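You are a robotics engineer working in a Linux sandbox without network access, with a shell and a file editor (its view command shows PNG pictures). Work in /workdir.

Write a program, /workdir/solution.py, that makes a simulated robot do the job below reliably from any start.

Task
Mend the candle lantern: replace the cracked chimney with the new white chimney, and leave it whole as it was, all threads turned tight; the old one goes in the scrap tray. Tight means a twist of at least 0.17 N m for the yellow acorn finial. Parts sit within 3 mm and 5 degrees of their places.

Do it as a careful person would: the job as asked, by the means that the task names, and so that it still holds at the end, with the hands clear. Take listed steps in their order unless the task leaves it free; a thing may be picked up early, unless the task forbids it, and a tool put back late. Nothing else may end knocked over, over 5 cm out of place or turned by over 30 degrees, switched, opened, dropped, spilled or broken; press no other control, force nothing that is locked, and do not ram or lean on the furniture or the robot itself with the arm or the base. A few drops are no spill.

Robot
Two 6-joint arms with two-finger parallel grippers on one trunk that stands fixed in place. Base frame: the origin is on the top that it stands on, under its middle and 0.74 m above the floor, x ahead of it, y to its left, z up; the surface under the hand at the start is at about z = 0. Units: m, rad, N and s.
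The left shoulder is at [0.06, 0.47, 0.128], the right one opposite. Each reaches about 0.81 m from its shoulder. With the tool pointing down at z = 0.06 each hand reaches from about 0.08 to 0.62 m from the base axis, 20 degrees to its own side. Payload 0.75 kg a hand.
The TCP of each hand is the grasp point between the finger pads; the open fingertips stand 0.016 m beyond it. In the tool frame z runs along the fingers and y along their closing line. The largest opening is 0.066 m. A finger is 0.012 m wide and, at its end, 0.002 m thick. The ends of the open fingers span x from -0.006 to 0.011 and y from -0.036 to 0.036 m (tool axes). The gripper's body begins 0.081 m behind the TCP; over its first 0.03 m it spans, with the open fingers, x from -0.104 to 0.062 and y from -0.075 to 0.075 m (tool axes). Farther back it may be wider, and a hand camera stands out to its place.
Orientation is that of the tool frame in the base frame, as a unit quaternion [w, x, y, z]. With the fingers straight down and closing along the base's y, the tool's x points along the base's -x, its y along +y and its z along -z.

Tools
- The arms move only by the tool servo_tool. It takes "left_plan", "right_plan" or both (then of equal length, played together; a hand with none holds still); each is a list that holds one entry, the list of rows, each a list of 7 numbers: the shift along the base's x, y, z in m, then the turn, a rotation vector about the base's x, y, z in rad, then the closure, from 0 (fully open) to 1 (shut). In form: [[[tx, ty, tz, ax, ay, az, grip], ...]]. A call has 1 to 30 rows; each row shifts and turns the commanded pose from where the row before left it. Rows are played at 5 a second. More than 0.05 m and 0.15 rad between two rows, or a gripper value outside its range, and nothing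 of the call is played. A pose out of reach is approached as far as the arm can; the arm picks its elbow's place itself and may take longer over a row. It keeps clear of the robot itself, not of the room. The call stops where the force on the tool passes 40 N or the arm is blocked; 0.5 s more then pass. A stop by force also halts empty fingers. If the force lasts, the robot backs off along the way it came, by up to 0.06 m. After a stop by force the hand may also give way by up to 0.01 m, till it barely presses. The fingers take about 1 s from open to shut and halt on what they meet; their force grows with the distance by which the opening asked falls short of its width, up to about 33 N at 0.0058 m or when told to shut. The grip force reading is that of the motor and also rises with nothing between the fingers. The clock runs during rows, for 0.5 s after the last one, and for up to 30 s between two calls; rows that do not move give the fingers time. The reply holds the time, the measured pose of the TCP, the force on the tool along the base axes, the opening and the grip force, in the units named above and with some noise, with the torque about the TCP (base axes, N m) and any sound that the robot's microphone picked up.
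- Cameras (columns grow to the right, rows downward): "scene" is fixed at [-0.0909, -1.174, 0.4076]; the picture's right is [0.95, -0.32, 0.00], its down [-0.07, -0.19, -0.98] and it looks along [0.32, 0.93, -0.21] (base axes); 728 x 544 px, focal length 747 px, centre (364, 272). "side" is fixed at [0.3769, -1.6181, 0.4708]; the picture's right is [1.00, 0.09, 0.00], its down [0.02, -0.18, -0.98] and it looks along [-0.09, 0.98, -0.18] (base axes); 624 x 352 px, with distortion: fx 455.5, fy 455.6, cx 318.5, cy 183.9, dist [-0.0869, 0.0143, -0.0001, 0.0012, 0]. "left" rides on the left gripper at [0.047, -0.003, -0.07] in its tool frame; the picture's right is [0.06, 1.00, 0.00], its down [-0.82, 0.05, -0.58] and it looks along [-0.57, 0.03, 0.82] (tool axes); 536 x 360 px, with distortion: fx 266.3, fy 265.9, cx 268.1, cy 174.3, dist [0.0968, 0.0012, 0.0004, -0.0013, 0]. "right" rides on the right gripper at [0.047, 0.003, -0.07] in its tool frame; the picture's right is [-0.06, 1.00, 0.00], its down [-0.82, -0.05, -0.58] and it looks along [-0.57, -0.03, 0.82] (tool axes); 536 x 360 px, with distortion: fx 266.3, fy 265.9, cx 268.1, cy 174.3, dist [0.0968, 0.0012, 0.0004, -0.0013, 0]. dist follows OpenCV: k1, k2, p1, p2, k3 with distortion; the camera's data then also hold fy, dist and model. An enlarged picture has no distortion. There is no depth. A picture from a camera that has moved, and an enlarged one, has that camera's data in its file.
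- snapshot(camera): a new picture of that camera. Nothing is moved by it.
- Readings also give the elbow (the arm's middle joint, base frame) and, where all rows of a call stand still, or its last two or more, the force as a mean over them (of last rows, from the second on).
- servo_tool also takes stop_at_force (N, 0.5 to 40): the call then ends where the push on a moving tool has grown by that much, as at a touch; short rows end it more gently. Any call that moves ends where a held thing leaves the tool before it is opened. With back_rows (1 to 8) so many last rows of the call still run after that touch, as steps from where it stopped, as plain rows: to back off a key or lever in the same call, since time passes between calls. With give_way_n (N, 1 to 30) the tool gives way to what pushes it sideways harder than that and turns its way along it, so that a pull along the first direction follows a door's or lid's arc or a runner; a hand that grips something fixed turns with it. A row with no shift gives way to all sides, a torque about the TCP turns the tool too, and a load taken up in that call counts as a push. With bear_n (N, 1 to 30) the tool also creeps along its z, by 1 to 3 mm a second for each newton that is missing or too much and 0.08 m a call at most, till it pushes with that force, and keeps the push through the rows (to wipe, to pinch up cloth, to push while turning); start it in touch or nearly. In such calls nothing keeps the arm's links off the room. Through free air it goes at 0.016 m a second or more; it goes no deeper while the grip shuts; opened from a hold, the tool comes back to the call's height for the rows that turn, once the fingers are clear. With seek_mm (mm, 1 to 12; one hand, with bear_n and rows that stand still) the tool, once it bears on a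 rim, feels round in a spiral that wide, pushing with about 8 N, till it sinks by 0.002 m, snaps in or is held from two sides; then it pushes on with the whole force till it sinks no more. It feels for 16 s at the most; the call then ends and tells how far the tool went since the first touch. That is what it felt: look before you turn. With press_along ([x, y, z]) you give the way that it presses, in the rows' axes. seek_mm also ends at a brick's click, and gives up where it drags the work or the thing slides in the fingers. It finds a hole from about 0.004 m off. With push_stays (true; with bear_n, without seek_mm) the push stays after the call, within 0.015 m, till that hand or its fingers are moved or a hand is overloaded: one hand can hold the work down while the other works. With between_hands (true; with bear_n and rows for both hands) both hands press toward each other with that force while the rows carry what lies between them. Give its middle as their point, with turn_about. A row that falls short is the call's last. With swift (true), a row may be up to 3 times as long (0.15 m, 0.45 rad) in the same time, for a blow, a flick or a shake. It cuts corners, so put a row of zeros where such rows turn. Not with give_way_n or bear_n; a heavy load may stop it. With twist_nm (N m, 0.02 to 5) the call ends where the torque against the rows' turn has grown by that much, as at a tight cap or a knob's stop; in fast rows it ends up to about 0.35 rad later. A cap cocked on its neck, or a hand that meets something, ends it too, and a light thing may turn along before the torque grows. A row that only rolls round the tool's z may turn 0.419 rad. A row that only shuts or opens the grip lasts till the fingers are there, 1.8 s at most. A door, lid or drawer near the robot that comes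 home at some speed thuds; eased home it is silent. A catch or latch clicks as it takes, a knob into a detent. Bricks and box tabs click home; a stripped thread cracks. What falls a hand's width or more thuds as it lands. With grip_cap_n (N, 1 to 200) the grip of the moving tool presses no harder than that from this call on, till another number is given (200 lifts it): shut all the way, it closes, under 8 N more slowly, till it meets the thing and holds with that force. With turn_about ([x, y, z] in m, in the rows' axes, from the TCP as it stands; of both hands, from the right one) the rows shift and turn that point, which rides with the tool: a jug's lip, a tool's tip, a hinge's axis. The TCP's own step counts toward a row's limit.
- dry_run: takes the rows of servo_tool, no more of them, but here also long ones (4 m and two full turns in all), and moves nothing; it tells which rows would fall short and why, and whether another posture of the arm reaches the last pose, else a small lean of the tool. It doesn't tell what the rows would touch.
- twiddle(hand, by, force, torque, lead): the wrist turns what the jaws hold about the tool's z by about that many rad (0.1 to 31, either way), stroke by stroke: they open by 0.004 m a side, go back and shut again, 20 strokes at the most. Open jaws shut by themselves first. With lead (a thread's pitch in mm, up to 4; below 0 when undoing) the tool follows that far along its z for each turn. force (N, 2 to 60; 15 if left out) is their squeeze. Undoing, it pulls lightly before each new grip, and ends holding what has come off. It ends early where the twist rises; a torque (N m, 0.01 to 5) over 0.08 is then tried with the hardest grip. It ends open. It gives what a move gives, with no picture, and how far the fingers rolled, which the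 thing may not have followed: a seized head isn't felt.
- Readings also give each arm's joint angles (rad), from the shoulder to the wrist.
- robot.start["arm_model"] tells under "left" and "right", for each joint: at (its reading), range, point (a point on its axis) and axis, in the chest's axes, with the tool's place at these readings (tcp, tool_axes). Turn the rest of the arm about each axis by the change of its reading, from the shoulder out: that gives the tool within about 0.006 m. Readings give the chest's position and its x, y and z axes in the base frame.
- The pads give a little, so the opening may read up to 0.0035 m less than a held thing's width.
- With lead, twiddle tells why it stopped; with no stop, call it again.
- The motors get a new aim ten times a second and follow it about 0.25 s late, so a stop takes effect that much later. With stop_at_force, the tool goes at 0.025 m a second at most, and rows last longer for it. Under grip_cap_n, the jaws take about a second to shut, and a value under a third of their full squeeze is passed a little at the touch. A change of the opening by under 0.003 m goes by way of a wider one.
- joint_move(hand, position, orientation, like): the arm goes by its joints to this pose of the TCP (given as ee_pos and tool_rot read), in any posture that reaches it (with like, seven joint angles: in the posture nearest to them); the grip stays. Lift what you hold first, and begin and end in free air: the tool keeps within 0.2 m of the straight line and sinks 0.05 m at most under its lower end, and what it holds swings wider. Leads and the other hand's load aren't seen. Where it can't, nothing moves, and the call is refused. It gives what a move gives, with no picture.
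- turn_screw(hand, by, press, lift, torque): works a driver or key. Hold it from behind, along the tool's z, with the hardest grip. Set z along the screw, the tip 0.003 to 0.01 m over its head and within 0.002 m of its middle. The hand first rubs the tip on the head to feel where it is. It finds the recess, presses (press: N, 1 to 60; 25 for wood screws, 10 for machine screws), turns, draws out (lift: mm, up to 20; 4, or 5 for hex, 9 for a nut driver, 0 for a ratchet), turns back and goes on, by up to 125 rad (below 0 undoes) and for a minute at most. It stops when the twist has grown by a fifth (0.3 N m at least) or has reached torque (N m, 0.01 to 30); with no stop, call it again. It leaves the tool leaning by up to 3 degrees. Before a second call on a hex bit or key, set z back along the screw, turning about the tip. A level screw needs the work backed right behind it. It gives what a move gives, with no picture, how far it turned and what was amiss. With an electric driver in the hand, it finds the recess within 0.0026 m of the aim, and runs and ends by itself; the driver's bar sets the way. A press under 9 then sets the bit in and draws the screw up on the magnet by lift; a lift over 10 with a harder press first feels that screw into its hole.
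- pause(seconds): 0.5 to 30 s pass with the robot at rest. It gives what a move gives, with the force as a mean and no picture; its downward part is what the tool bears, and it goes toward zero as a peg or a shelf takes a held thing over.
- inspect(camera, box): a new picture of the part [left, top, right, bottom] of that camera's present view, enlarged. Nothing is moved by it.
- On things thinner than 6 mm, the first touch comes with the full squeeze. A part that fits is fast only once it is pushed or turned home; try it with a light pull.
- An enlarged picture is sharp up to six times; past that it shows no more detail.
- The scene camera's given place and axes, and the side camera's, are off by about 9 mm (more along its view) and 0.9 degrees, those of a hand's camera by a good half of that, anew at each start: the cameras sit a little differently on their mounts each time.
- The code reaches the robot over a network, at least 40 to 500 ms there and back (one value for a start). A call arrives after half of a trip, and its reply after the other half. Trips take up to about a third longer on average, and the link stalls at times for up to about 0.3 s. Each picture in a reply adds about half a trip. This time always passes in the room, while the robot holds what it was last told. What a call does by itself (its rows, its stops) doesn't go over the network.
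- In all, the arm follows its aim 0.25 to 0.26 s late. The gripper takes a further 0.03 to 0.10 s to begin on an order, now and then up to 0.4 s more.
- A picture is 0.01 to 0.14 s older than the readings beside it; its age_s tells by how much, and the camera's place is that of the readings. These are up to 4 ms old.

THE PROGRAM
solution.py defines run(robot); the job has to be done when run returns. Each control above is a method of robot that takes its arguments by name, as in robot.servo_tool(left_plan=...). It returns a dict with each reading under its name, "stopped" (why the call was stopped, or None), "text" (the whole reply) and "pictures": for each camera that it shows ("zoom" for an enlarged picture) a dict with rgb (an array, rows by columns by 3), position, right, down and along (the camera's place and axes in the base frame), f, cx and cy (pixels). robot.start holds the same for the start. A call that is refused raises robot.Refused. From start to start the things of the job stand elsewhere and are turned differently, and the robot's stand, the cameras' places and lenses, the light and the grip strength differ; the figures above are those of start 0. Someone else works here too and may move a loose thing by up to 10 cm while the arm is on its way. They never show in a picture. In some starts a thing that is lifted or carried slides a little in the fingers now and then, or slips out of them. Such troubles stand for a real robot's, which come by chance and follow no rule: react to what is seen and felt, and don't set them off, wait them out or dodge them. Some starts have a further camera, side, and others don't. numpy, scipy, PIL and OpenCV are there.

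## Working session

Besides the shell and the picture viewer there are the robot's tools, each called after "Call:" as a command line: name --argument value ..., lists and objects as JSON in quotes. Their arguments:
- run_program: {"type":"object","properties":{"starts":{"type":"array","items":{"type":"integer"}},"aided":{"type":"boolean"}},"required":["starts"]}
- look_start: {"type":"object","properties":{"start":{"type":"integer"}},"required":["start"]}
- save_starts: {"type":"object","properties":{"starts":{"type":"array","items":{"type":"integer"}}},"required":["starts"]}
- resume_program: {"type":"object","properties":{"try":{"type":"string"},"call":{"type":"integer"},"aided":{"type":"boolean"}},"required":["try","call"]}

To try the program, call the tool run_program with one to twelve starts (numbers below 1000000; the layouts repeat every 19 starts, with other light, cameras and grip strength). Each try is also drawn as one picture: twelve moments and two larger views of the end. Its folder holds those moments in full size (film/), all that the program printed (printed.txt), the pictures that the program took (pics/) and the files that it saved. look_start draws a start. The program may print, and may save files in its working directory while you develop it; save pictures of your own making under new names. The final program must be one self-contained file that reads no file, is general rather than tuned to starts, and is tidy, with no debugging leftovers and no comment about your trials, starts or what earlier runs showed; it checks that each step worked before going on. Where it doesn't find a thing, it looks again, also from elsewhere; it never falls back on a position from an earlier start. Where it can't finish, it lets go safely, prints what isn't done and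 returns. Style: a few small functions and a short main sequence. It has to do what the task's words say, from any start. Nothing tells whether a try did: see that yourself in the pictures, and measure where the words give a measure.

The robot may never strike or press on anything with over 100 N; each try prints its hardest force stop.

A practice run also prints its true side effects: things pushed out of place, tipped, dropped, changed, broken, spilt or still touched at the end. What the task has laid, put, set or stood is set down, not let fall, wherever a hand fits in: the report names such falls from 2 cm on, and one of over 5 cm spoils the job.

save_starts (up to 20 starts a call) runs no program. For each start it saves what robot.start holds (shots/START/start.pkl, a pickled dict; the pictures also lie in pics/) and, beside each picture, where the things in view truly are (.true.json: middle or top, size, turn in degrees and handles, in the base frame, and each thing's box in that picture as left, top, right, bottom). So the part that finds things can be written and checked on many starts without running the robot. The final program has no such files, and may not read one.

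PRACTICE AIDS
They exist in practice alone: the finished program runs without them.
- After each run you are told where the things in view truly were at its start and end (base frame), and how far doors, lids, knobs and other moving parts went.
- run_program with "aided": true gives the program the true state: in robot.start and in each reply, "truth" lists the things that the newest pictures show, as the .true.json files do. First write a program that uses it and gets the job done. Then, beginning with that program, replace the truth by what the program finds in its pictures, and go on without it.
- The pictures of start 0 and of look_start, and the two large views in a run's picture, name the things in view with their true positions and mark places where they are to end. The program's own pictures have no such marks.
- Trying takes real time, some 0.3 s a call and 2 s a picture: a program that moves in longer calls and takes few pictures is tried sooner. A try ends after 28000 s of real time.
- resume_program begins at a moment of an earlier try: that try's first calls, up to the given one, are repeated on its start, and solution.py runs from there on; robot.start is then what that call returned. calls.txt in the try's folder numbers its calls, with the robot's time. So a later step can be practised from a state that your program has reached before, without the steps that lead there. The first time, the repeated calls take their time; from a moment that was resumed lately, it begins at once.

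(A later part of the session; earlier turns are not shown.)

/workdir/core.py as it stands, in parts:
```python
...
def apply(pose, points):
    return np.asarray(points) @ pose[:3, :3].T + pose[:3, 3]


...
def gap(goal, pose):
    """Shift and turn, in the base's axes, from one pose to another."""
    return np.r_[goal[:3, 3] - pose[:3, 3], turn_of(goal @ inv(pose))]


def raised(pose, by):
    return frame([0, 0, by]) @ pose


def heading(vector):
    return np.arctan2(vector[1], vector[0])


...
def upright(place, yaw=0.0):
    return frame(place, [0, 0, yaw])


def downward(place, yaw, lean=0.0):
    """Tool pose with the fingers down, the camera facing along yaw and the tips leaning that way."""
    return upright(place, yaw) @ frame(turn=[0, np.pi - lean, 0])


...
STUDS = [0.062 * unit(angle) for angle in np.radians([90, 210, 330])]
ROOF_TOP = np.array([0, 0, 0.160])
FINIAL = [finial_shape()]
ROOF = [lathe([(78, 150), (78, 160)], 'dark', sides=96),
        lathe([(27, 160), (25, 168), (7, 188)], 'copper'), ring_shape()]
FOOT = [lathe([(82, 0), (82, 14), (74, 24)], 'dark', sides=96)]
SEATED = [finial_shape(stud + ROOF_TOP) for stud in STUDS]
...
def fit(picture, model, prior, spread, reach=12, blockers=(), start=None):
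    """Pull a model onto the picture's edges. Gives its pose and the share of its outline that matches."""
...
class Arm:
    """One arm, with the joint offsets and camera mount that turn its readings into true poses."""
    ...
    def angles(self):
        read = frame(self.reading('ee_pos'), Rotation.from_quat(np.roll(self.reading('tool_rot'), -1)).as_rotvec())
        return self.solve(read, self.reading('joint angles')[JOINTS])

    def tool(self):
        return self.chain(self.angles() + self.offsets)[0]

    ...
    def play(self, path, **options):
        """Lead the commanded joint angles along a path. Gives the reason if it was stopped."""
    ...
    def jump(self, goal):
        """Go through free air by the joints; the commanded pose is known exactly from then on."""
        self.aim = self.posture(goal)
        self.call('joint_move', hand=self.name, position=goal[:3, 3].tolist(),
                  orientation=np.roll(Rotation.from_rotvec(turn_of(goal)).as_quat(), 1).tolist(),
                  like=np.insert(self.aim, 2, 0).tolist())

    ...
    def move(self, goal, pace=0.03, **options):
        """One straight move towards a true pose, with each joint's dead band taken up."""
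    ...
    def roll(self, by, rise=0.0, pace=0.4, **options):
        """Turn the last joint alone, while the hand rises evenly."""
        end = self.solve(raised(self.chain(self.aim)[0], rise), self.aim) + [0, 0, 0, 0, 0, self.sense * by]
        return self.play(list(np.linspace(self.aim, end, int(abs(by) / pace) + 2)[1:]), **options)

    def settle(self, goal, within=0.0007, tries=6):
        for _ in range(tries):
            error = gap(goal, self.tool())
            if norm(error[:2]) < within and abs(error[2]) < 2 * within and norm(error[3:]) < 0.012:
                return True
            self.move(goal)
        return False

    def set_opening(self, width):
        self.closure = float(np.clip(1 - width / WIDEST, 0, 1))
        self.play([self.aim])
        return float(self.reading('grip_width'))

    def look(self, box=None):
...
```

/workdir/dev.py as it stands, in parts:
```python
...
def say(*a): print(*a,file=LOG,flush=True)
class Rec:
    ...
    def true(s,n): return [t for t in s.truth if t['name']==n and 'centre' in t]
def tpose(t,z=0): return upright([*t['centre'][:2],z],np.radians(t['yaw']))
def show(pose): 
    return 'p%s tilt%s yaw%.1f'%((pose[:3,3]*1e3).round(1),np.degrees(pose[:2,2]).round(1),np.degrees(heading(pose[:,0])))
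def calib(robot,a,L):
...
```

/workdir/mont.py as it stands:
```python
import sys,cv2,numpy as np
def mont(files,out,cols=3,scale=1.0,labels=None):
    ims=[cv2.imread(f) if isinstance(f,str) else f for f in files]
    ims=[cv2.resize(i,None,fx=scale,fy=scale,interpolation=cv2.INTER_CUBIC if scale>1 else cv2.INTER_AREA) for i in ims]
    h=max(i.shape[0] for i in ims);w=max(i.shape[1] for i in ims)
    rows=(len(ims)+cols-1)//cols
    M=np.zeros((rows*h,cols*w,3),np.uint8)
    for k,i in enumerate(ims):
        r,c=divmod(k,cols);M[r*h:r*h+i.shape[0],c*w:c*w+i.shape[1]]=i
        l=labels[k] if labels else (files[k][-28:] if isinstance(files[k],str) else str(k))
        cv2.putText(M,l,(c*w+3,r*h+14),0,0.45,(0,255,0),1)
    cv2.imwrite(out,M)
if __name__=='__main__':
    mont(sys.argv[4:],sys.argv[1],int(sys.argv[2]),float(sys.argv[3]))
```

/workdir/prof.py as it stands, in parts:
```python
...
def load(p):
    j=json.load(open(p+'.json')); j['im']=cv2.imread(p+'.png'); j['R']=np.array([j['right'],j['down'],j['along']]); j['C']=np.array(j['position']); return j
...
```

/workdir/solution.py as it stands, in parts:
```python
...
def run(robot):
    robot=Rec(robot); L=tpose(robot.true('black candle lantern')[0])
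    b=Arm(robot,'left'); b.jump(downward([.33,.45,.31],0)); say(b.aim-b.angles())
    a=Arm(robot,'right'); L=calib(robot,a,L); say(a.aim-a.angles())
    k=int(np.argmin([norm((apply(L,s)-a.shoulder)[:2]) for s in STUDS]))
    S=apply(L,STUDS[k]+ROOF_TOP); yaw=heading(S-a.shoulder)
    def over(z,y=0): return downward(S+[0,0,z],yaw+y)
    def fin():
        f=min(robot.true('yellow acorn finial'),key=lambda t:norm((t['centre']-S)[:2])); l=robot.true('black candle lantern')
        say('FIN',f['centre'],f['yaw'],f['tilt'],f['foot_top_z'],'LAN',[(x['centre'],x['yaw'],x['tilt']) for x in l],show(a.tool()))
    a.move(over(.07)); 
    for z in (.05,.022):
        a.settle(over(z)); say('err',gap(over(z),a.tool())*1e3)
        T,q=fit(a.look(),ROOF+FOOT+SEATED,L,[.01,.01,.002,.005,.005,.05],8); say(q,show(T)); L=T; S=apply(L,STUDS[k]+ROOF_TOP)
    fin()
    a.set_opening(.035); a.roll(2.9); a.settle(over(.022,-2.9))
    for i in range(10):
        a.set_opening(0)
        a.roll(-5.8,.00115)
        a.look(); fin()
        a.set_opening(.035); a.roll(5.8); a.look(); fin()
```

```bash
cd /workdir && cut -c1-200 runs/008_start14/log.txt | sed -n 25,52p; ls runs/008_start14/pics | head -70 | tr '\n' ' '; python3 mont.py v/a.png 3 0.8 $(ls runs/008_start14/pics/*right.png | sed -n '7,12p;24,26p')
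```

```text
   [19] servo_tool right t=31.1 (2s)  q [1.148, 0.101, 1.595, 0.017, 1.452, 2.927] z 0.1836 F [1.0, 2.5, 1.8] Tz 0.02 w 0.0351 0.0  
   [20] servo_tool right t=32.5 (1s)  q [1.148, 0.099, 1.587, 0.023, 1.463, 2.932] z 0.1859 F [0.0, -1.4, -3.0] Tz -0.02 w 0.0351 0.1  
   [21] servo_tool right t=33.9 (1s)  q [1.148, 0.099, 1.587, 0.023, 1.459, 2.934] z 0.1864 F [-1.1, -1.2, -2.8] Tz 0.02 w 0.0351 0.1  
   [22] servo_tool right t=35.2 (2s)  q [1.148, 0.099, 1.585, 0.023, 1.459, 2.934] z 0.1866 F [-0.1, -0.5, 0.2] Tz 0.0 w 0.0238 32.6  
   [23] servo_tool right t=39.2 (8s)  q [1.15, 0.099, 1.58, 0.023, 1.466, -2.859] z 0.1886 F [0.5, -1.2, -1.1] Tz 0.01 w 0.0234 33.4  
FIN [0.213, -0.114, 0.177] -140.0 0 [0.162, 0.193] LAN [([0.258, -0.072, 0.085], -107.0, 0)] p[ 218.6 -114.3  185. ] tilt[-0.1  0. ] yaw51.4
   [25] servo_tool right t=41.2 (2s)  q [1.15, 0.099, 1.58, 0.023, 1.466, -2.861] z 0.1888 F [-0.4, 0.7, -2.3] Tz -0.01 w 0.0356 0.1  
   [26] servo_tool right t=45.2 (2s)  q [1.152, 0.098, 1.578, 0.024, 1.463, 2.929] z 0.1895 F [-1.6, -0.6, -2.1] Tz 0.01 w 0.0356 0.0  
FIN [0.212, -0.114, 0.177] -140.0 0 [0.161, 0.192] LAN [([0.257, -0.072, 0.084], -107.0, 0)] p[ 218.4 -113.2  185.9] tilt[0.  0.4] yaw79.9
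   [28] servo_tool right t=47.2 (2s)  q [1.154, 0.098, 1.578, 0.023, 1.461, 2.939] z 0.1898 F [1.0, 5.4, 2.8] Tz 0.0 w 0.0235 33.5  
   [29] servo_tool right t=51.1 (8s)  q [1.152, 0.098, 1.574, 0.021, 1.468, -2.857] z 0.1908 F [-0.8, -2.9, -2.7] Tz 0.01 w 0.0235 33.1  
FIN [0.212, -0.115, 0.178] -169.0 0 [0.162, 0.193] LAN [([0.256, -0.072, 0.084], -106.0, 0)] p[ 218.8 -113.8  187.2] tilt[0.1 0.2] yaw51.4
   [31] servo_tool right t=53.1 (2s)  q [1.15, 0.098, 1.574, 0.019, 1.468, -2.861] z 0.1912 F [0.3, -2.3, -2.0] Tz -0.01 w 0.0352 0.1  
   [32] servo_tool right t=57.1 (2s)  q [1.15, 0.096, 1.573, 0.023, 1.47, 2.93] z 0.1917 F [-0.7, -1.9, -2.2] Tz -0.06 w 0.0352 0.0  
FIN [0.212, -0.115, 0.178] -169.0 0 [0.162, 0.193] LAN [([0.256, -0.072, 0.084], -106.0, 0)] p[ 219.1 -113.8  188.1] tilt[0.1 0.3] yaw79.7
   [34] servo_tool right t=59.2 (2s)  q [1.154, 0.096, 1.573, 0.024, 1.464, 2.937] z 0.1917 F [-0.5, -0.8, 0.6] Tz -0.01 w 0.0232 32.6  
   [35] servo_tool right t=63.2 (7s)  q [1.15, 0.096, 1.571, 0.023, 1.473, -2.859] z 0.1928 F [-0.8, -1.1, 0.8] Tz -0.03 w 0.0232 32.5  
FIN [0.211, -0.116, 0.179] 161.0 0 [0.163, 0.194] LAN [([0.254, -0.072, 0.084], -104.0, 0)] p[ 218.7 -114.1  189.2] tilt[0.  0.3] yaw51.4
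   [37] servo_tool right t=65.2 (2s)  q [1.15, 0.096, 1.569, 0.019, 1.473, -2.861] z 0.193 F [0.1, -1.5, -1.5] Tz 0.0 w 0.0351 0.1  
   [38] servo_tool right t=69.1 (3s)  q [1.15, 0.096, 1.567, 0.023, 1.473, 2.93] z 0.1936 F [-1.0, -3.0, -2.3] Tz -0.01 w 0.0351 0.1  
FIN [0.209, -0.113, 0.179] 122.0 0 [0.163, 0.194] LAN [([0.253, -0.07, 0.084], -106.0, 0)] p[ 218.9 -113.6  190. ] tilt[0.1 0.5] yaw79.7
   [40] servo_tool right t=71.1 (2s)  q [1.159, 0.096, 1.567, 0.024, 1.477, 2.932] z 0.1939 F [0.0, 1.8, 1.9] Tz 0.06 w 0.0234 32.9  
   [41] servo_tool right t=75.1 (6s)  q [1.152, 0.094, 1.566, 0.024, 1.475, -2.854] z 0.1949 F [0.1, 0.6, -0.9] Tz -0.04 w 0.0234 33.0  
FIN [0.212, -0.113, 0.18] 94.0 0 [0.164, 0.195] LAN [([0.255, -0.068, 0.084], -104.0, 0)] p[ 218.8 -112.9  191.3] tilt[0.2 0.6] yaw51.2
   [43] servo_tool right t=77.1 (1s)  q [1.152, 0.094, 1.566, 0.024, 1.475, -2.861] z 0.195 F [-0.5, -2.7, -2.2] Tz -0.02 w 0.0354 0.0  
   [44] servo_tool right t=81.2 (2s)  q [1.154, 0.094, 1.56, 0.023, 1.482, 2.932] z 0.1962 F [-1.5, -3.3, -1.6] Tz -0.03 w 0.0354 0.1  
FIN [0.212, -0.113, 0.18] 94.0 0 [0.164, 0.195] LAN [([0.255, -0.068, 0.084], -104.0, 0)] p[ 218.4 -113.   192.6] tilt[0.1 0.5] yaw79.8
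   [46] servo_tool right t=83.1 (1s)  q [1.154, 0.094, 1.56, 0.023, 1.482, 2.939] z 0.1963 F [-1.7, -2.7, 0.5] Tz -0.01 w 0.0235 32.8  
000_left.json 000_left.png 000_right.json 000_right.png 000_scene.json 000_scene.png 000_side.json 000_side.png 002_right.json 002_right.png 004_right.json 004_right.png 007_right.json 007_right.png 009_right.json 009_right.png 018_right.json 018_right.png 020_right.json 020_right.png 030_right.json 030_right.png 034_right.json 034_right.png 038_right.json 038_right.png 042_right.json 042_right.png 046_right.json 046_right.png 050_right.json 050_right.png 054_right.json 054_right.png 058_right.json 058_right.png 062_right.json 062_right.png 066_right.json 066_right.png 070_right.json 070_right.png 074_right.json 074_right.png 078_right.json 078_right.png 081_right.json 081_right.png 085_right.json 085_right.png 089_right.json 089_right.png 093_right.json 093_right.png 096_right.json 096_right.png 100_right.json 100_right.png 104_right.json 104_right.png 
```

View /workdir/v/a.png

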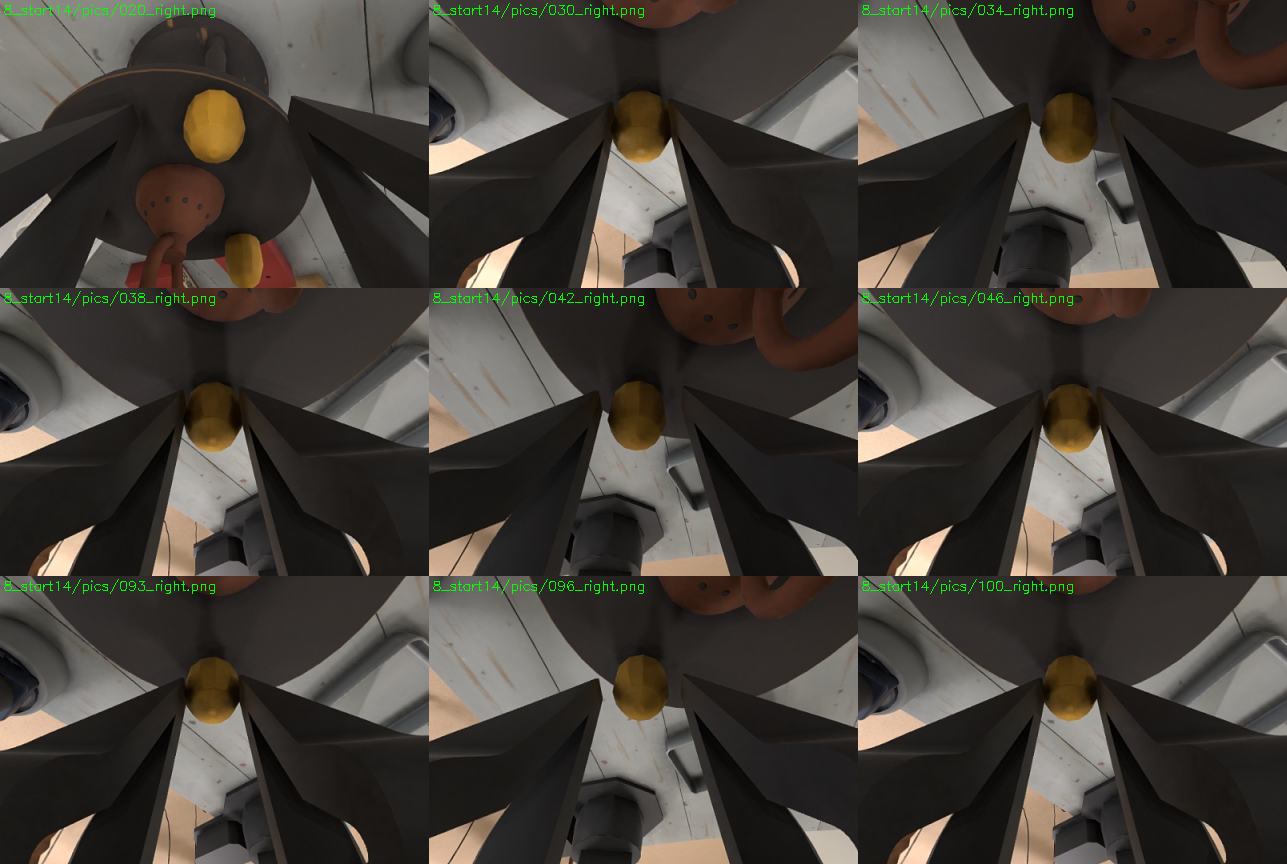

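```bash
cd /workdir && cat >> dev.py <<'E'
def checkpoint(robot,name,obj):
    import io
    class P(pickle.Pickler):
        def persistent_id(s,o): return 'robot' if o is robot else None
    with open(f'ck_{name}.pkl','wb') as f: P(f).dump((robot.n,obj))
    say('CHECKPOINT',name,robot.n)
def restore(robot,path):
    class U(pickle.Unpickler):
        def persistent_load(s,o): return robot
        def find_class(s,m,n): return globals()[n] if n in globals() and not m.startswith(('numpy','scipy')) else super().find_class(m,n)
    robot.n,obj=U(open(path,'rb')).load(); return obj
E
cat > exp.py <<'E'
def fin(robot,a):
    t=a.tool()[:3,3]
    f=min(robot.true('yellow acorn finial'),key=lambda f:norm((f['centre']-t)[:2])); l=robot.true('black candle lantern')
    say('FIN',f['centre'],f['yaw'],f['tilt'],f['foot_top_z'],'LAN',[(x['centre'],x['yaw'],x['tilt']) for x in l],show(a.tool()))
def centre(robot,a,F,q6):
    F,q=fit(a.look(),FINIAL,F,[.004,.004,.002,.005,.005,.001],12); fin(robot,a)
    goal=downward(F[:3,3]+[0,0,.024],heading(F[:3,3]-a.shoulder)-q6)
    say('finial',q,show(F),'off',gap(goal,a.tool())*1e3)
    a.settle(goal,.001); return F
def run(robot):
    import os; say(os.getcwd(),os.path.exists('/workdir/core.py'),__name__)
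    robot=Rec(robot); L=tpose(robot.true('black candle lantern')[0])
    b=Arm(robot,'left'); b.jump(downward([.33,.45,.31],0))
    a=Arm(robot,'right'); L=calib(robot,a,L)
    k=int(np.argmin([norm((apply(L,s)-a.shoulder)[:2]) for s in STUDS]))
    S=apply(L,STUDS[k]+ROOF_TOP); yaw=heading(S-a.shoulder)
    a.move(downward(S+[0,0,.09],yaw-2.9)); a.set_opening(.036); a.settle(downward(S+[0,0,.055],yaw-2.9))
    L,q=fit(a.look(),ROOF+FOOT+SEATED,L,[.01,.01,.002,.005,.005,.05],8); say(q,show(L)); F=upright(apply(L,STUDS[k]+ROOF_TOP))
    a.settle(downward(F[:3,3]+[0,0,.024],yaw-2.9))
    for i in range(7):
        F=centre(robot,a,F,2.9)
        a.set_opening(0); a.roll(-5.8,.0006); F=raised(F,.0011)
        if i==6: break
        a.set_opening(.036); a.roll(5.8)
    a.look(); fin(robot,a); T=a.tool()
    a.move(raised(T,.012)); a.move(raised(T,.03)); p=a.look(); fin(robot,a)
    H,q=fit(p,FINIAL,a.tool()@inv(T)@F,[.004,.004,.002,.05,.05,.001],12); say('held',q,show(H),show(inv(a.tool())@H))
    a.look([168,60,368,260])
    try: checkpoint(robot,'off',(a,L,F,k,inv(a.tool())@H))
    except Exception as e: say(repr(e))
    a.settle(raised(T,.004)); a.look(); fin(robot,a); a.settle(raised(T,-.001))
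    for i in range(6):
        a.set_opening(0); a.roll(5.8 if i<5 else 1.5,-.0012,twist_nm=.1); F=raised(F,-.0011); a.look(); fin(robot,a)
        if i==5: break
        a.set_opening(.036); a.roll(-5.8); F=centre(robot,a,F,-2.9)
    try: checkpoint(robot,'near',(a,L,F,k))
    except Exception as e: say(repr(e))
E
cat core.py dev.py exp.py > solution.py
```

```text
(no output)
```

Call:
run_program --starts '[14]' --aided true

```text
start 14: the program ran to its end; ended at 211 s after 110 calls; force stops 0; side effects: finial is still touched; picture: runs/009_start14/film.png
truly, at the start (base frame, m): black candle lantern middle [0.259, -0.071, 0.084], turned -107.0 degrees; white chimney middle [0.436, -0.043, 0.062], turned 113.0 degrees; round lantern roof middle [0.259, -0.071, 0.189], turned -107.0 degrees; yellow acorn finial middle [0.319, -0.089, 0.175], turned -107.0 degrees; yellow acorn finial middle [0.245, -0.011, 0.175], turned -107.0 degrees; yellow acorn finial middle [0.214, -0.114, 0.175], turned -107.0 degrees; cracked chimney middle [0.259, -0.071, 0.086], turned -107.0 degrees; scrap tray top [0.294, -0.337, 0.004], turned 105.0 degrees; black dowel leg middle [0.301, 0.464, 0.048], turned -90.0 degrees; woolly sheep body middle [0.405, 0.495, 0.03], turned -90.0 degrees; black dowel leg middle [0.301, 0.516, 0.048], turned -90.0 degrees; black dowel leg middle [0.249, 0.464, 0.048], turned -90.0 degrees; black dowel leg middle [0.249, 0.516, 0.048], turned -90.0 degrees; scrap tray middle [0.294, -0.337, 0.015], turned 105.0 degrees; red drilled plinth middle [0.335, 0.3, 0.02], turned -90.0 degrees; finished sample sheep middle [0.565, 0.32, 0.097], turned -102.0 degrees
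truly, at the end (base frame, m): black candle lantern middle [0.258, -0.068, 0.084], turned -108.0 degrees; white chimney middle [0.436, -0.043, 0.062], turned 113.0 degrees; round lantern roof middle [0.258, -0.068, 0.189], turned -108.0 degrees; yellow acorn finial middle [0.317, -0.087, 0.175], turned -108.0 degrees; yellow acorn finial middle [0.244, -0.008, 0.175], turned -108.0 degrees; yellow acorn finial middle [0.212, -0.11, 0.177], turned 99.0 degrees; cracked chimney middle [0.258, -0.068, 0.086], turned -108.0 degrees; scrap tray top [0.294, -0.337, 0.004], turned 105.0 degrees; black dowel leg middle [0.301, 0.464, 0.048], turned -90.0 degrees; black dowel leg middle [0.301, 0.516, 0.048], turned -90.0 degrees; black dowel leg middle [0.249, 0.464, 0.048], turned -90.0 degrees; black dowel leg middle [0.249, 0.516, 0.048], turned -90.0 degrees; black sheep head middle [0.26, 0.142, 0.041], turned -90.0 degrees; woolly sheep body middle [0.405, 0.495, 0.03], turned -90.0 degrees; scrap tray middle [0.294, -0.337, 0.015], turned 105.0 degrees; wooden crow middle [0.35, 0.124, 0.041], turned -90.0 degrees
```

```bash
cd /workdir && d=$(ls -d runs/* | tail -1); ls $d; cut -c1-190 $d/log.txt | grep -v "w 0.0[36]"
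```

```text
calls.txt
ck_near.pkl
ck_off.pkl
film
film.png
log.txt
pics
printed.txt
solution.py
/workdir/runs/009_start14 True <run_path>
   [1] joint_move left t=1.2 (1s) {'position': [0.33, 0.45, 0.31], 'orientation': [6.123233995736766e-17, 0.0, 1.0, 0.0], 'like': [0.0743712994306399, -0.258989114998144, 0.0, 1.572117379112
   [3] joint_move right t=4.2 (2s) {'position': [0.3112077988105598, -0.23210530893354234, 0.28], 'orientation': [6.123233995736766e-17, -0.8087883643155575, 0.5880998059409347, 4.9524004077
mount 0.9186602870813397 [-0.8134  0.382   0.9325  5.3089  0.9706 -2.9285]
lantern 0.8804347826086957 p[259.1 -66.9   5.3] tilt[ 1.1 -0.8] yaw-108.2
lantern 0.8151815181518152 p[255.9 -75.4   2.4] tilt[ 1.3 -0.4] yaw-108.4
lantern 0.8184615384615385 p[255.5 -73.6   3.7] tilt[ 1.2 -0.4] yaw-108.5
offsets [-0.001   0.4656  0.1046 -1.2034 -0.8079 -1.7444] p[265.2 -72.8   0. ] tilt[ 0. -0.] yaw-106.8
0.7540983606557377 p[263.8 -71.3   0. ] tilt[ 0.3 -0.2] yaw-106.6
FIN [0.214, -0.114, 0.175] -107.0 0 [0.16, 0.191] LAN [([0.259, -0.071, 0.084], -107.0, 0)] p[ 219.3 -114.3  184. ] tilt[-0.3 -0. ] yaw79.7
finial 0.96875 p[ 219.1 -114.8  160.6] tilt[ 0. -0.] yaw-0.0 off [-0.197  -0.4861  0.5396  0.5704 -5.8003  1.3621]
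   [19] servo_tool right t=34.5 (1s)  q [1.147, 0.103, 1.576, 0.026, 1.468, 2.929] z 0.1879 F [-1.2, -4.2, 0.1] Tz 0.0 w 0.0238 32.7  
   [20] servo_tool right t=38.5 (9s)  q [1.148, 0.106, 1.569, 0.024, 1.47, -2.861] z 0.1891 F [-1.5, -5.4, 0.3] Tz 0.01 w 0.0238 32.8  
FIN [0.214, -0.112, 0.177] -136.0 0 [0.161, 0.192] LAN [([0.259, -0.07, 0.084], -107.0, 0)] p[ 218.3 -111.   184.6] tilt[-0.1  0.2] yaw80.3
finial 1.0 p[ 219.  -113.1  161.8] tilt[ 0. -0.] yaw-0.0 off [ 0.7403 -2.1733  1.132  -3.2557 -1.1265 -6.7586]
   [27] servo_tool right t=50.4 (2s)  q [1.152, 0.103, 1.569, 0.017, 1.473, 2.929] z 0.19 F [-0.5, -0.3, -1.1] Tz -0.01 w 0.0239 33.2  
   [28] servo_tool right t=54.3 (11s)  q [1.15, 0.101, 1.567, 0.017, 1.473, -2.866] z 0.1911 F [-1.4, -1.1, 0.9] Tz 0.01 w 0.0239 32.9  
FIN [0.216, -0.112, 0.178] -165.0 0 [0.162, 0.193] LAN [([0.26, -0.07, 0.084], -106.0, 0)] p[ 221.6 -113.   188.4] tilt[0.5 0.4] yaw80.4
finial 0.9838709677419355 p[ 220.6 -113.7  163. ] tilt[ 0.1 -0. ] yaw-0.0 off [ -1.0008  -0.7832  -1.3762  -6.2949   9.1406 -13.8496]
   [35] servo_tool right t=65.7 (2s)  q [1.148, 0.103, 1.569, 0.019, 1.473, 2.93] z 0.1906 F [2.4, 3.1, 3.6] Tz 0.01 w 0.0239 33.4  
   [36] servo_tool right t=69.6 (8s)  q [1.148, 0.101, 1.567, 0.019, 1.475, -2.861] z 0.1916 F [0.7, -0.2, 2.8] Tz -0.02 w 0.0238 32.8  
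FIN [0.216, -0.112, 0.179] 166.0 0 [0.163, 0.194] LAN [([0.261, -0.07, 0.084], -106.0, 0)] p[ 219.7 -113.8  187.7] tilt[ 0.1 -0.2] yaw80.2
finial 1.0 p[ 220.9 -113.7  164.1] tilt[ 0.1 -0. ] yaw-0.0 off [  1.188    0.0367   0.4138   2.7313   1.0853 -10.0062]
   [42] servo_tool right t=79.8 (2s)  q [1.147, 0.103, 1.571, 0.023, 1.47, 2.927] z 0.19 F [-1.1, 1.2, 0.0] Tz 0.04 w 0.0239 33.4  
   [43] servo_tool right t=83.7 (7s)  q [1.145, 0.101, 1.569, 0.023, 1.471, -2.866] z 0.1908 F [-0.1, 0.6, 1.4] Tz -0.02 w 0.0239 32.6  
FIN [0.216, -0.113, 0.18] 137.0 0 [0.165, 0.196] LAN [([0.261, -0.07, 0.084], -106.0, 0)] p[ 221.7 -114.3  186.4] tilt[-0.  -0.1] yaw79.8
finial 0.9393939393939394 p[ 220.7 -113.6  165.1] tilt[ 0.1 -0.1] yaw-0.0 off [-0.9484  0.723   2.6739  1.2342 -0.1682 -2.7105]
   [48] servo_tool right t=92.4 (2s)  q [1.147, 0.103, 1.562, 0.021, 1.48, 2.932] z 0.1921 F [0.2, 0.4, 0.2] Tz 0.0 w 0.0241 33.4  
   [49] servo_tool right t=96.5 (8s)  q [1.147, 0.103, 1.56, 0.021, 1.484, -2.854] z 0.1932 F [-2.1, -5.3, -1.5] Tz -0.03 w 0.0241 33.3  
FIN [0.216, -0.112, 0.181] 108.0 0 [0.166, 0.197] LAN [([0.26, -0.07, 0.084], -106.0, 0)] p[ 220.6 -113.1  189.5] tilt[ 0.2 -0.1] yaw79.8
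finial 0.953125 p[ 220.8 -113.5  166.3] tilt[ 0.1 -0.1] yaw-0.0 off [ 0.2073 -0.3632  0.8175  1.4235  2.6766 -2.6265]
   [53] servo_tool right t=104.4 (2s)  q [1.147, 0.105, 1.559, 0.023, 1.484, 2.93] z 0.1934 F [0.1, 1.8, -1.0] Tz 0.06 w 0.0236 33.3  
   [54] servo_tool right t=108.3 (7s)  q [1.148, 0.101, 1.557, 0.021, 1.484, -2.861] z 0.1946 F [-2.0, -0.8, 0.6] Tz 0.0 w 0.0236 32.5  
FIN [0.215, -0.112, 0.182] 79.0 0 [0.167, 0.198] LAN [([0.26, -0.069, 0.084], -107.0, 0)] p[ 220.1 -112.6  191.1] tilt[0.  0.3] yaw79.9
finial 0.96875 p[ 219.5 -113.1  167.5] tilt[ 0.2 -0.1] yaw-0.0 off [-0.5851 -0.4963  0.3612 -4.4459  0.4595 -1.9383]
   [58] servo_tool right t=116.1 (2s)  q [1.148, 0.101, 1.555, 0.023, 1.484, 2.934] z 0.1949 F [1.3, 1.7, 0.2] Tz 0.06 w 0.0242 32.7  
   [59] servo_tool right t=120.1 (8s)  q [1.147, 0.098, 1.559, 0.024, 1.48, -2.862] z 0.1955 F [1.0, 2.4, 2.5] Tz 0.05 w 0.0242 32.9  
FIN [0.215, -0.112, 0.183] 51.0 1 [0.167, 0.199] LAN [([0.26, -0.069, 0.084], -106.0, 0)] p[ 220.4 -113.   191.7] tilt[-0.   0.4] yaw51.4
   [61] servo_tool right t=122.1 (3s)  q [1.147, 0.098, 1.525, 0.024, 1.525, -2.864] z 0.2055 F [0.3, 1.1, -2.3] Tz 0.01 w 0.0242 33.4  
   [62] servo_tool right t=123.5 (2s)  q [1.147, 0.098, 1.464, 0.024, 1.581, -2.864] z 0.224 F [-0.3, 0.9, -2.6] Tz -0.01 w 0.0242 33.4  
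FIN [0.215, -0.112, 0.212] 51.0 0 [0.196, 0.227] LAN [([0.26, -0.069, 0.084], -106.0, 0)] p[ 221.  -113.3  220.2] tilt[-0.2  0.2] yaw51.5
held 0.9347826086956522 p[ 220.5 -113.6  197.3] tilt[0.9 0.2] yaw0.1 p[-0.6 -0.1 23. ] tilt[0.7 0.3] yaw51.4
PicklingError("Can't pickle <class '<run_path>.Arm'>: import of module '<run_path>' failed")
   [65] servo_tool right t=126.4 (3s)  q [1.15, 0.096, 1.555, 0.019, 1.489, -2.852] z 0.197 F [3.5, 5.2, 2.2] Tz -0.01 w 0.0234 32.6  
   [66] servo_tool right t=127.8 (3s)  q [1.148, 0.096, 1.555, 0.023, 1.489, -2.862] z 0.1971 F [-0.5, -1.6, -3.6] Tz -0.01 w 0.0234 33.1  
   [67] servo_tool right t=129.2 (3s)  q [1.148, 0.096, 1.548, 0.024, 1.496, -2.862] z 0.1994 F [-0.9, -3.0, -3.2] Tz -0.03 w 0.0234 32.9  
   [68] servo_tool right t=130.5 (2s)  q [1.147, 0.096, 1.546, 0.028, 1.496, -2.862] z 0.2 F [-1.3, -2.5, -2.1] Tz 0.0 w 0.0234 33.0  
   [69] servo_tool right t=131.8 (2s)  q [1.147, 0.096, 1.545, 0.028, 1.496, -2.862] z 0.2001 F [-2.5, -5.8, -2.1] Tz 0.01 w 0.0234 32.6  
   [70] servo_tool right t=133.2 (2s)  q [1.147, 0.096, 1.543, 0.021, 1.497, -2.862] z 0.2003 F [-2.8, -5.8, -2.1] Tz 0.0 w 0.0234 33.1  
FIN [0.216, -0.112, 0.188] 33.0 1 [0.172, 0.204] LAN [([0.259, -0.069, 0.084], -106.0, 0)] p[ 221.1 -113.5  196.6] tilt[0.2 0.4] yaw51.4
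   [72] servo_tool right t=135.3 (3s)  q [1.147, 0.098, 1.559, 0.023, 1.482, -2.862] z 0.1955 F [2.1, 1.4, 8.3] Tz -0.02 w 0.0234 32.8  
   [73] servo_tool right t=136.5 (3s)  q [1.147, 0.098, 1.559, 0.023, 1.482, -2.862] z 0.1955 F [1.4, 2.5, 9.0] Tz -0.03 w 0.0234 33.4  
   [74] servo_tool right t=142.1 (14s) {'twist_nm': 0.1} q [1.148, 0.101, 1.559, 0.026, 1.477, 2.929] z 0.1942 F [-2.7, -3.9, 2.5] Tz 0.02 w 0.0234 32.6  
FIN [0.215, -0.111, 0.182] 63.0 0 [0.166, 0.197] LAN [([0.26, -0.069, 0.084], -107.0, 0)] p[ 219.7 -111.8  190.4] tilt[-0.1  0.6] yaw79.8
FIN [0.215, -0.111, 0.182] 63.0 0 [0.166, 0.197] LAN [([0.26, -0.069, 0.084], -107.0, 0)] p[ 220.1 -113.   187.2] tilt[-0.3  0.2] yaw51.1
finial 0.9850746268656716 p[ 219.7 -112.3  167.3] tilt[ 0.2 -0.1] yaw-0.0 off [-0.4144  0.7131  4.1036 -3.1224 -4.9299 17.6256]
   [81] servo_tool right t=153.3 (3s)  q [1.152, 0.106, 1.548, 0.019, 1.491, -2.875] z 0.1951 F [0.6, 2.6, -0.2] Tz -0.03 w 0.0237 32.8  
   [82] servo_tool right t=157.9 (11s) {'twist_nm': 0.1} q [1.154, 0.105, 1.555, 0.017, 1.482, 2.916] z 0.1939 F [2.4, 5.0, 2.6] Tz 0.02 w 0.0234 32.7  
FIN [0.214, -0.111, 0.181] 93.0 0 [0.165, 0.196] LAN [([0.26, -0.069, 0.084], -107.0, 0)] p[ 219.7 -111.9  190.2] tilt[0.3 0.1] yaw80.7
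FIN [0.214, -0.111, 0.181] 93.0 0 [0.165, 0.196] LAN [([0.26, -0.069, 0.084], -107.0, 0)] p[ 219.5 -112.2  190. ] tilt[0.2 0. ] yaw52.4
finial 0.984375 p[ 219.7 -112.1  165.8] tilt[ 0.2 -0.1] yaw-0.0 off [ 0.2011  0.0995 -0.1746 -0.1609  3.034  -4.5438]
   [87] servo_tool right t=165.9 (3s)  q [1.154, 0.103, 1.557, 0.017, 1.484, -2.878] z 0.1938 F [0.9, 2.9, -1.3] Tz 0.0 w 0.0236 32.9  
   [88] servo_tool right t=170.4 (12s) {'twist_nm': 0.1} q [1.154, 0.103, 1.56, 0.017, 1.48, 2.923] z 0.1928 F [2.5, 3.7, 5.5] Tz 0.0 w 0.0236 32.8  
FIN [0.214, -0.112, 0.18] 124.0 0 [0.164, 0.195] LAN [([0.259, -0.069, 0.084], -107.0, 0)] p[ 219.  -112.8  189.1] tilt[ 0.2 -0.1] yaw80.4
FIN [0.214, -0.112, 0.18] 124.0 0 [0.164, 0.195] LAN [([0.259, -0.069, 0.084], -107.0, 0)] p[ 218.9 -112.6  189.1] tilt[0.2 0. ] yaw52.2
finial 0.9841269841269841 p[ 219.  -112.8  164.7] tilt[ 0.2 -0.1] yaw-0.0 off [ 0.1007 -0.1462 -0.3467 -0.23    3.0431  0.8273]
   [93] servo_tool right t=178.5 (2s)  q [1.154, 0.103, 1.562, 0.017, 1.478, -2.871] z 0.1928 F [1.6, 0.2, 1.9] Tz 0.0 w 0.0237 33.3  
   [94] servo_tool right t=183.2 (12s) {'twist_nm': 0.1} q [1.155, 0.103, 1.564, 0.019, 1.477, 2.916] z 0.1917 F [0.3, 0.8, -0.5] Tz 0.04 w 0.0233 32.4  
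FIN [0.213, -0.111, 0.178] 154.0 0 [0.163, 0.194] LAN [([0.258, -0.069, 0.084], -107.0, 0)] p[ 218.3 -112.2  188. ] tilt[0.2 0.1] yaw80.7
FIN [0.213, -0.111, 0.178] 154.0 0 [0.163, 0.194] LAN [([0.258, -0.069, 0.084], -107.0, 0)] p[ 218.6 -112.4  187.1] tilt[ 0.1 -0. ] yaw52.2
finial 0.984375 p[ 218.3 -112.3  163.4] tilt[ 0.2 -0.1] yaw-0.0 off [-0.2889  0.1489  0.3071  0.6147  1.2283  2.8629]
   [99] servo_tool right t=191.4 (2s)  q [1.155, 0.101, 1.569, 0.019, 1.473, -2.873] z 0.1904 F [2.2, 4.3, 2.5] Tz -0.02 w 0.0237 33.3  
   [100] servo_tool right t=195.7 (9s) {'twist_nm': 0.1} q [1.155, 0.103, 1.573, 0.019, 1.471, 2.918] z 0.1898 F [-1.0, -3.9, 0.3] Tz 0.0 w 0.0233 33.1  
FIN [0.213, -0.112, 0.177] -176.0 0 [0.162, 0.193] LAN [([0.258, -0.069, 0.084], -107.0, 0)] p[ 217.9 -113.2  186.1] tilt[ 0.2 -0.1] yaw80.7
FIN [0.213, -0.112, 0.177] -176.0 0 [0.162, 0.193] LAN [([0.258, -0.069, 0.084], -107.0, 0)] p[ 218.8 -112.1  186.3] tilt[0.1 0.1] yaw52.4
finial 0.984375 p[ 217.7 -113.   162.6] tilt[ 0.3 -0.1] yaw0.0 off [-1.0934 -0.9546  0.3215 -2.0034  2.16   -0.999 ]
   [108] servo_tool right t=208.1 (2s)  q [1.155, 0.101, 1.566, 0.021, 1.475, -2.871] z 0.1923 F [1.0, 1.9, 0.4] Tz 0.02 w 0.0233 33.2  
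   [109] servo_tool right t=210.3 (5s) {'twist_nm': 0.1} q [1.155, 0.101, 1.566, 0.023, 1.475, -1.384] z 0.192 F [0.3, 1.7, -0.1] Tz 0.05 w 0.0234 32.9  
FIN [0.212, -0.11, 0.177] 99.0 0 [0.161, 0.192] LAN [([0.258, -0.068, 0.084], -108.0, 0)] p[ 217.6 -112.   188.3] tilt[0.1 0.3] yaw-32.8
PicklingError("Can't pickle <class '<run_path>.Arm'>: import of module '<run_path>' failed")
```

```bash
cd /workdir && python3 - <<'E'
d=open('dev.py').read()
d=d.replace("    import io\n","    import types; m=types.ModuleType(__name__); m.__dict__.update(globals()); sys.modules[__name__]=m\n")
open('dev.py','w').write(d)
E
cat > exp.py <<'E'
def fin(robot,a):
    t=a.tool()[:3,3]
    f=min(robot.true('yellow acorn finial'),key=lambda f:norm((f['centre']-t)[:2])); l=robot.true('black candle lantern')
    say('FIN',f['centre'],f['yaw'],f['tilt'],f['foot_top_z'],'LAN',[(x['centre'],x['yaw'],x['tilt']) for x in l],show(a.tool()))
def run(robot):
    say(list(robot.start)); st=robot.start
    robot=Rec(robot); robot.start=pickle.load(open('/workdir/shots/14/start.pkl','rb'))
    a=Arm(robot,'right'); a.state=st; a.aim=a.angles(); a.closure=1.0
    a.look(); fin(robot,a)
    for i in range(6):
        s=a.roll(.7,-.0003,pace=.1,twist_nm=.1); say(a.state['text']); a.look(); fin(robot,a)
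        if s: break
    for i in range(12):
        a.aim=a.aim+[0,0,0,0,0,.03]
        a.aim=a.aim-[0,0,0,0,0,.03]; a.play([a.aim+[0,0,0,0,0,.03]]*6); say('lag',(a.aim-a.angles())[5]); a.look(); fin(robot,a)
E
cat core.py dev.py exp.py > solution.py
```

```text
(no output)
```

Call:
resume_program --try "009_start14" --call 110 --aided true

```text
start 14: the program ran to its end; ended at 258 s after 37 calls; force stops 0; side effects: finial is still touched; picture: runs/010_start14/film.png
truly, at the start (base frame, m): black candle lantern middle [0.259, -0.071, 0.084], turned -107.0 degrees; white chimney middle [0.436, -0.043, 0.062], turned 113.0 degrees; round lantern roof middle [0.259, -0.071, 0.189], turned -107.0 degrees; yellow acorn finial middle [0.319, -0.089, 0.175], turned -107.0 degrees; yellow acorn finial middle [0.245, -0.011, 0.175], turned -107.0 degrees; yellow acorn finial middle [0.214, -0.114, 0.175], turned -107.0 degrees; cracked chimney middle [0.259, -0.071, 0.086], turned -107.0 degrees; scrap tray top [0.294, -0.337, 0.004], turned 105.0 degrees; black dowel leg middle [0.301, 0.464, 0.048], turned -90.0 degrees; woolly sheep body middle [0.405, 0.495, 0.03], turned -90.0 degrees; black dowel leg middle [0.301, 0.516, 0.048], turned -90.0 degrees; black dowel leg middle [0.249, 0.464, 0.048], turned -90.0 degrees; black dowel leg middle [0.249, 0.516, 0.048], turned -90.0 degrees; scrap tray middle [0.294, -0.337, 0.015], turned 105.0 degrees; red drilled plinth middle [0.335, 0.3, 0.02], turned -90.0 degrees; finished sample sheep middle [0.565, 0.32, 0.097], turned -102.0 degrees
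truly, at the end (base frame, m): black candle lantern middle [0.256, -0.07, 0.084], turned -107.0 degrees; white chimney middle [0.436, -0.043, 0.062], turned 113.0 degrees; round lantern roof middle [0.256, -0.07, 0.19], turned -107.0 degrees; yellow acorn finial middle [0.315, -0.088, 0.176], turned -107.0 degrees; yellow acorn finial middle [0.242, -0.009, 0.176], turned -107.0 degrees; yellow acorn finial middle [0.21, -0.112, 0.176], turned -154.0 degrees; cracked chimney middle [0.256, -0.07, 0.086], turned -108.0 degrees; scrap tray top [0.294, -0.337, 0.004], turned 105.0 degrees; black dowel leg middle [0.301, 0.464, 0.048], turned -90.0 degrees; black dowel leg middle [0.301, 0.516, 0.048], turned -90.0 degrees; black dowel leg middle [0.249, 0.464, 0.048], turned -90.0 degrees; black dowel leg middle [0.249, 0.516, 0.048], turned -90.0 degrees; black sheep head middle [0.26, 0.142, 0.041], turned -90.0 degrees; woolly sheep body middle [0.405, 0.495, 0.03], turned -90.0 degrees; scrap tray middle [0.294, -0.337, 0.015], turned 105.0 degrees; wooden crow middle [0.35, 0.124, 0.041], turned -90.0 degrees
```

```bash
cd /workdir && d=$(ls -d runs/* | tail -1); ls $d; cut -c1-420 $d/log.txt | grep -v "^left\|^chest\|^right_[egcj]\|^right_tool\|^clock"
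```

```text
calls.txt
film
film.png
log.txt
pics
printed.txt
solution.py
['stopped', 'text', 'clock', 'left_ee_pos', 'left_tool_rot', 'left_contact_force', 'left_wrist_torque', 'left_grip_width', 'left_grip_force', 'left_joint angles', 'left_elbow', 'right_ee_pos', 'right_tool_rot', 'right_contact_force', 'right_wrist_torque', 'right_grip_width', 'right_grip_force', 'right_joint angles', 'right_elbow', 'chest position', 'chest axes', 'taken', 'truth', 'pictures', 'arm_model']
FIN [0.212, -0.11, 0.177] 99.0 0 [0.161, 0.192] LAN [([0.257, -0.068, 0.084], -107.0, 0)] p[ 212.3 -113.   191.8] tilt[-1.3  0.5] yaw-35.0
   [2] servo_tool right t=208.2 (7s) {'twist_nm': 0.1} q [1.162, 0.099, 1.567, 0.014, 1.475, -0.672] z 0.1917 F [-0.1, 1.0, -0.1] Tz 0.01 w 0.0236 32.7  
right_wrist_torque: [-0.1, 0.27, 0.01]
right joints allow a turn about the tool's z of: [3.665, -2.269]
FIN [0.211, -0.11, 0.177] 59.0 0 [0.161, 0.192] LAN [([0.257, -0.067, 0.084], -107.0, 0)] p[ 211.8 -113.1  191.7] tilt[-0.8  0.3] yaw-75.0
   [4] servo_tool right t=211.3 (6s) {'twist_nm': 0.1} q [1.169, 0.105, 1.562, 0.0, 1.491, 0.031] z 0.1915 F [-1.4, -5.5, -0.8] Tz 0.07 w 0.0236 33.5  
right_wrist_torque: [0.18, 0.04, 0.07]
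right joints allow a turn about the tool's z of: [2.967, -2.967]
FIN [0.212, -0.111, 0.177] 20.0 0 [0.161, 0.192] LAN [([0.257, -0.069, 0.084], -106.0, 0)] p[ 211.  -114.4  191.5] tilt[-0.2 -0.8] yaw-114.9
   [6] servo_tool right t=214.3 (6s) {'twist_nm': 0.1} q [1.171, 0.122, 1.538, 0.002, 1.518, 0.731] z 0.1921 F [-3.0, -5.0, -0.4] Tz 0.01 w 0.0236 32.9  
right_wrist_torque: [0.19, 0.08, 0.01]
right joints allow a turn about the tool's z of: [2.269, -3.665]
FIN [0.211, -0.111, 0.177] -20.0 0 [0.161, 0.193] LAN [([0.256, -0.068, 0.085], -107.0, 0)] p[ 210.4 -113.1  192.1] tilt[-0.9 -1.8] yaw-154.9
   [8] servo_tool right t=217.3 (5s) {'twist_nm': 0.1} q [1.166, 0.127, 1.532, 0.012, 1.527, 1.424] z 0.1919 F [-2.7, -4.8, 0.3] Tz 0.02 w 0.0236 33.4  
right_wrist_torque: [0.24, -0.12, 0.02]
right joints allow a turn about the tool's z of: [1.571, -4.363]
FIN [0.211, -0.112, 0.177] -60.0 0 [0.161, 0.192] LAN [([0.256, -0.069, 0.084], -107.0, 0)] p[ 210.3 -113.3  191.9] tilt[-1.5 -2.1] yaw165.1
   [10] servo_tool right t=220.3 (7s) {'twist_nm': 0.1} q [1.155, 0.133, 1.525, 0.028, 1.536, 2.115] z 0.1922 F [-2.0, -5.8, -1.4] Tz 0.05 w 0.0236 33.0  
right_wrist_torque: [0.2, -0.16, 0.05]
right joints allow a turn about the tool's z of: [0.873, -5.061]
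FIN [0.212, -0.113, 0.177] -100.0 0 [0.161, 0.193] LAN [([0.256, -0.07, 0.085], -106.0, 0)] p[ 210.9 -113.4  192.2] tilt[-2.6 -2. ] yaw124.9
   [12] servo_tool right t=223.4 (7s) {'twist_nm': 0.1} q [1.15, 0.133, 1.525, 0.049, 1.529, 2.806] z 0.1921 F [-0.1, 4.9, 2.7] Tz 0.03 w 0.0236 32.8  
right_wrist_torque: [-0.17, -0.21, 0.03]
right joints allow a turn about the tool's z of: [0.175, -5.76]
FIN [0.209, -0.111, 0.177] -140.0 0 [0.161, 0.192] LAN [([0.255, -0.069, 0.085], -108.0, 0)] p[ 210.  -111.3  192.1] tilt[-3.5 -1.3] yaw84.9
   [14] servo_tool right t=226.2 (6s)  q [1.15, 0.133, 1.527, 0.047, 1.527, 2.838] z 0.192 F [-0.1, 0.6, -0.7] Tz 0.06 w 0.0236 33.1  
lag 0.01375112297995651
FIN [0.209, -0.111, 0.177] -142.0 0 [0.161, 0.192] LAN [([0.255, -0.069, 0.084], -108.0, 0)] p[ 210.  -111.3  192. ] tilt[-3.5 -1.3] yaw83.2
   [16] servo_tool right t=229.0 (5s)  q [1.152, 0.131, 1.529, 0.047, 1.524, 2.868] z 0.1916 F [0.8, 4.9, 2.5] Tz 0.04 w 0.0236 33.5  
lag 0.012274893985083857
FIN [0.209, -0.111, 0.176] -143.0 0 [0.161, 0.192] LAN [([0.255, -0.069, 0.084], -108.0, 0)] p[ 209.6 -111.1  191.6] tilt[-3.4 -1.3] yaw81.5
   [18] servo_tool right t=231.8 (6s)  q [1.152, 0.131, 1.529, 0.047, 1.522, 2.901] z 0.1916 F [1.1, 3.2, 2.5] Tz 0.02 w 0.0236 33.0  
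lag 0.00948623457995268
FIN [0.209, -0.11, 0.176] -145.0 0 [0.161, 0.192] LAN [([0.255, -0.069, 0.084], -108.0, 0)] p[ 209.7 -111.1  191.6] tilt[-3.4 -1.1] yaw79.5
   [20] servo_tool right t=234.6 (6s)  q [1.152, 0.129, 1.531, 0.047, 1.52, 2.929] z 0.1916 F [1.5, 3.7, 3.9] Tz 0.05 w 0.0236 33.0  
lag 0.01372380981469945
FIN [0.209, -0.11, 0.176] -146.0 0 [0.161, 0.192] LAN [([0.255, -0.069, 0.084], -108.0, 0)] p[ 209.7 -111.1  191.6] tilt[-3.4 -0.9] yaw78.0
   [22] servo_tool right t=237.4 (5s)  q [1.15, 0.129, 1.531, 0.047, 1.52, 2.96] z 0.1916 F [-0.8, -0.3, 0.9] Tz 0.03 w 0.0236 32.5  
lag 0.010587277679555473
FIN [0.209, -0.111, 0.176] -148.0 0 [0.161, 0.192] LAN [([0.255, -0.069, 0.084], -108.0, 0)] p[ 209.8 -111.2  191.6] tilt[-3.3 -1. ] yaw76.1
   [24] servo_tool right t=240.2 (6s)  q [1.15, 0.129, 1.531, 0.047, 1.52, 2.981] z 0.1916 F [-0.5, 0.2, 0.5] Tz 0.05 w 0.0236 32.7  
lag 0.019188755301451366
FIN [0.209, -0.111, 0.176] -149.0 0 [0.161, 0.192] LAN [([0.255, -0.069, 0.084], -108.0, 0)] p[ 210.  -111.4  191.6] tilt[-3.4 -1. ] yaw74.8
   [26] servo_tool right t=243.1 (4s)  q [1.15, 0.127, 1.534, 0.047, 1.517, 3.021] z 0.1916 F [3.3, 6.6, 2.8] Tz 0.02 w 0.0236 32.7  
lag 0.010496585951237147
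FIN [0.209, -0.111, 0.176] -152.0 0 [0.161, 0.192] LAN [([0.255, -0.069, 0.084], -108.0, 0)] p[ 210.1 -111.5  191.6] tilt[-3.4 -0.8] yaw72.5
   [28] servo_tool right t=245.8 (6s)  q [1.148, 0.126, 1.536, 0.047, 1.517, 3.044] z 0.1916 F [-1.8, -0.7, 0.4] Tz 0.05 w 0.0236 32.7  
lag 0.017245833882139294
FIN [0.209, -0.111, 0.176] -153.0 0 [0.161, 0.192] LAN [([0.255, -0.069, 0.084], -108.0, 0)] p[ 210.2 -111.6  191.6] tilt[-3.3 -0.8] yaw71.2
   [30] servo_tool right t=248.6 (3s)  q [1.145, 0.126, 1.534, 0.054, 1.517, 3.051] z 0.1916 F [-0.1, 1.8, -0.9] Tz 0.07 w 0.0236 33.0  
lag 0.03975558161036474
FIN [0.21, -0.111, 0.176] -154.0 0 [0.161, 0.192] LAN [([0.255, -0.069, 0.084], -108.0, 0)] p[ 210.5 -111.8  191.6] tilt[-3.7 -0.8] yaw70.6
   [32] servo_tool right t=251.4 (5s)  q [1.145, 0.126, 1.536, 0.054, 1.517, 3.051] z 0.1918 F [-0.3, 3.6, 0.6] Tz 0.04 w 0.0236 32.8  
lag 0.07005228465744251
FIN [0.21, -0.111, 0.176] -154.0 0 [0.161, 0.192] LAN [([0.255, -0.069, 0.084], -107.0, 0)] p[ 210.8 -112.   191.8] tilt[-3.7 -0.7] yaw70.5
   [34] servo_tool right t=254.2 (6s)  q [1.14, 0.126, 1.536, 0.061, 1.517, 3.054] z 0.192 F [-2.4, 1.3, 0.4] Tz 0.05 w 0.0236 32.9  
lag 0.09668832539695682
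FIN [0.21, -0.112, 0.176] -154.0 0 [0.161, 0.192] LAN [([0.256, -0.07, 0.084], -107.0, 0)] p[ 211.2 -112.4  192. ] tilt[-4.  -0.4] yaw70.0
   [36] servo_tool right t=257.0 (5s)  q [1.138, 0.126, 1.536, 0.063, 1.517, 3.056] z 0.1919 F [-0.6, 3.9, 0.9] Tz 0.04 w 0.0236 33.4  
lag 0.12578342631930584
FIN [0.21, -0.112, 0.176] -154.0 0 [0.161, 0.192] LAN [([0.256, -0.07, 0.084], -107.0, 0)] p[ 211.4 -112.6  191.9] tilt[-4.  -0.4] yaw69.9
```

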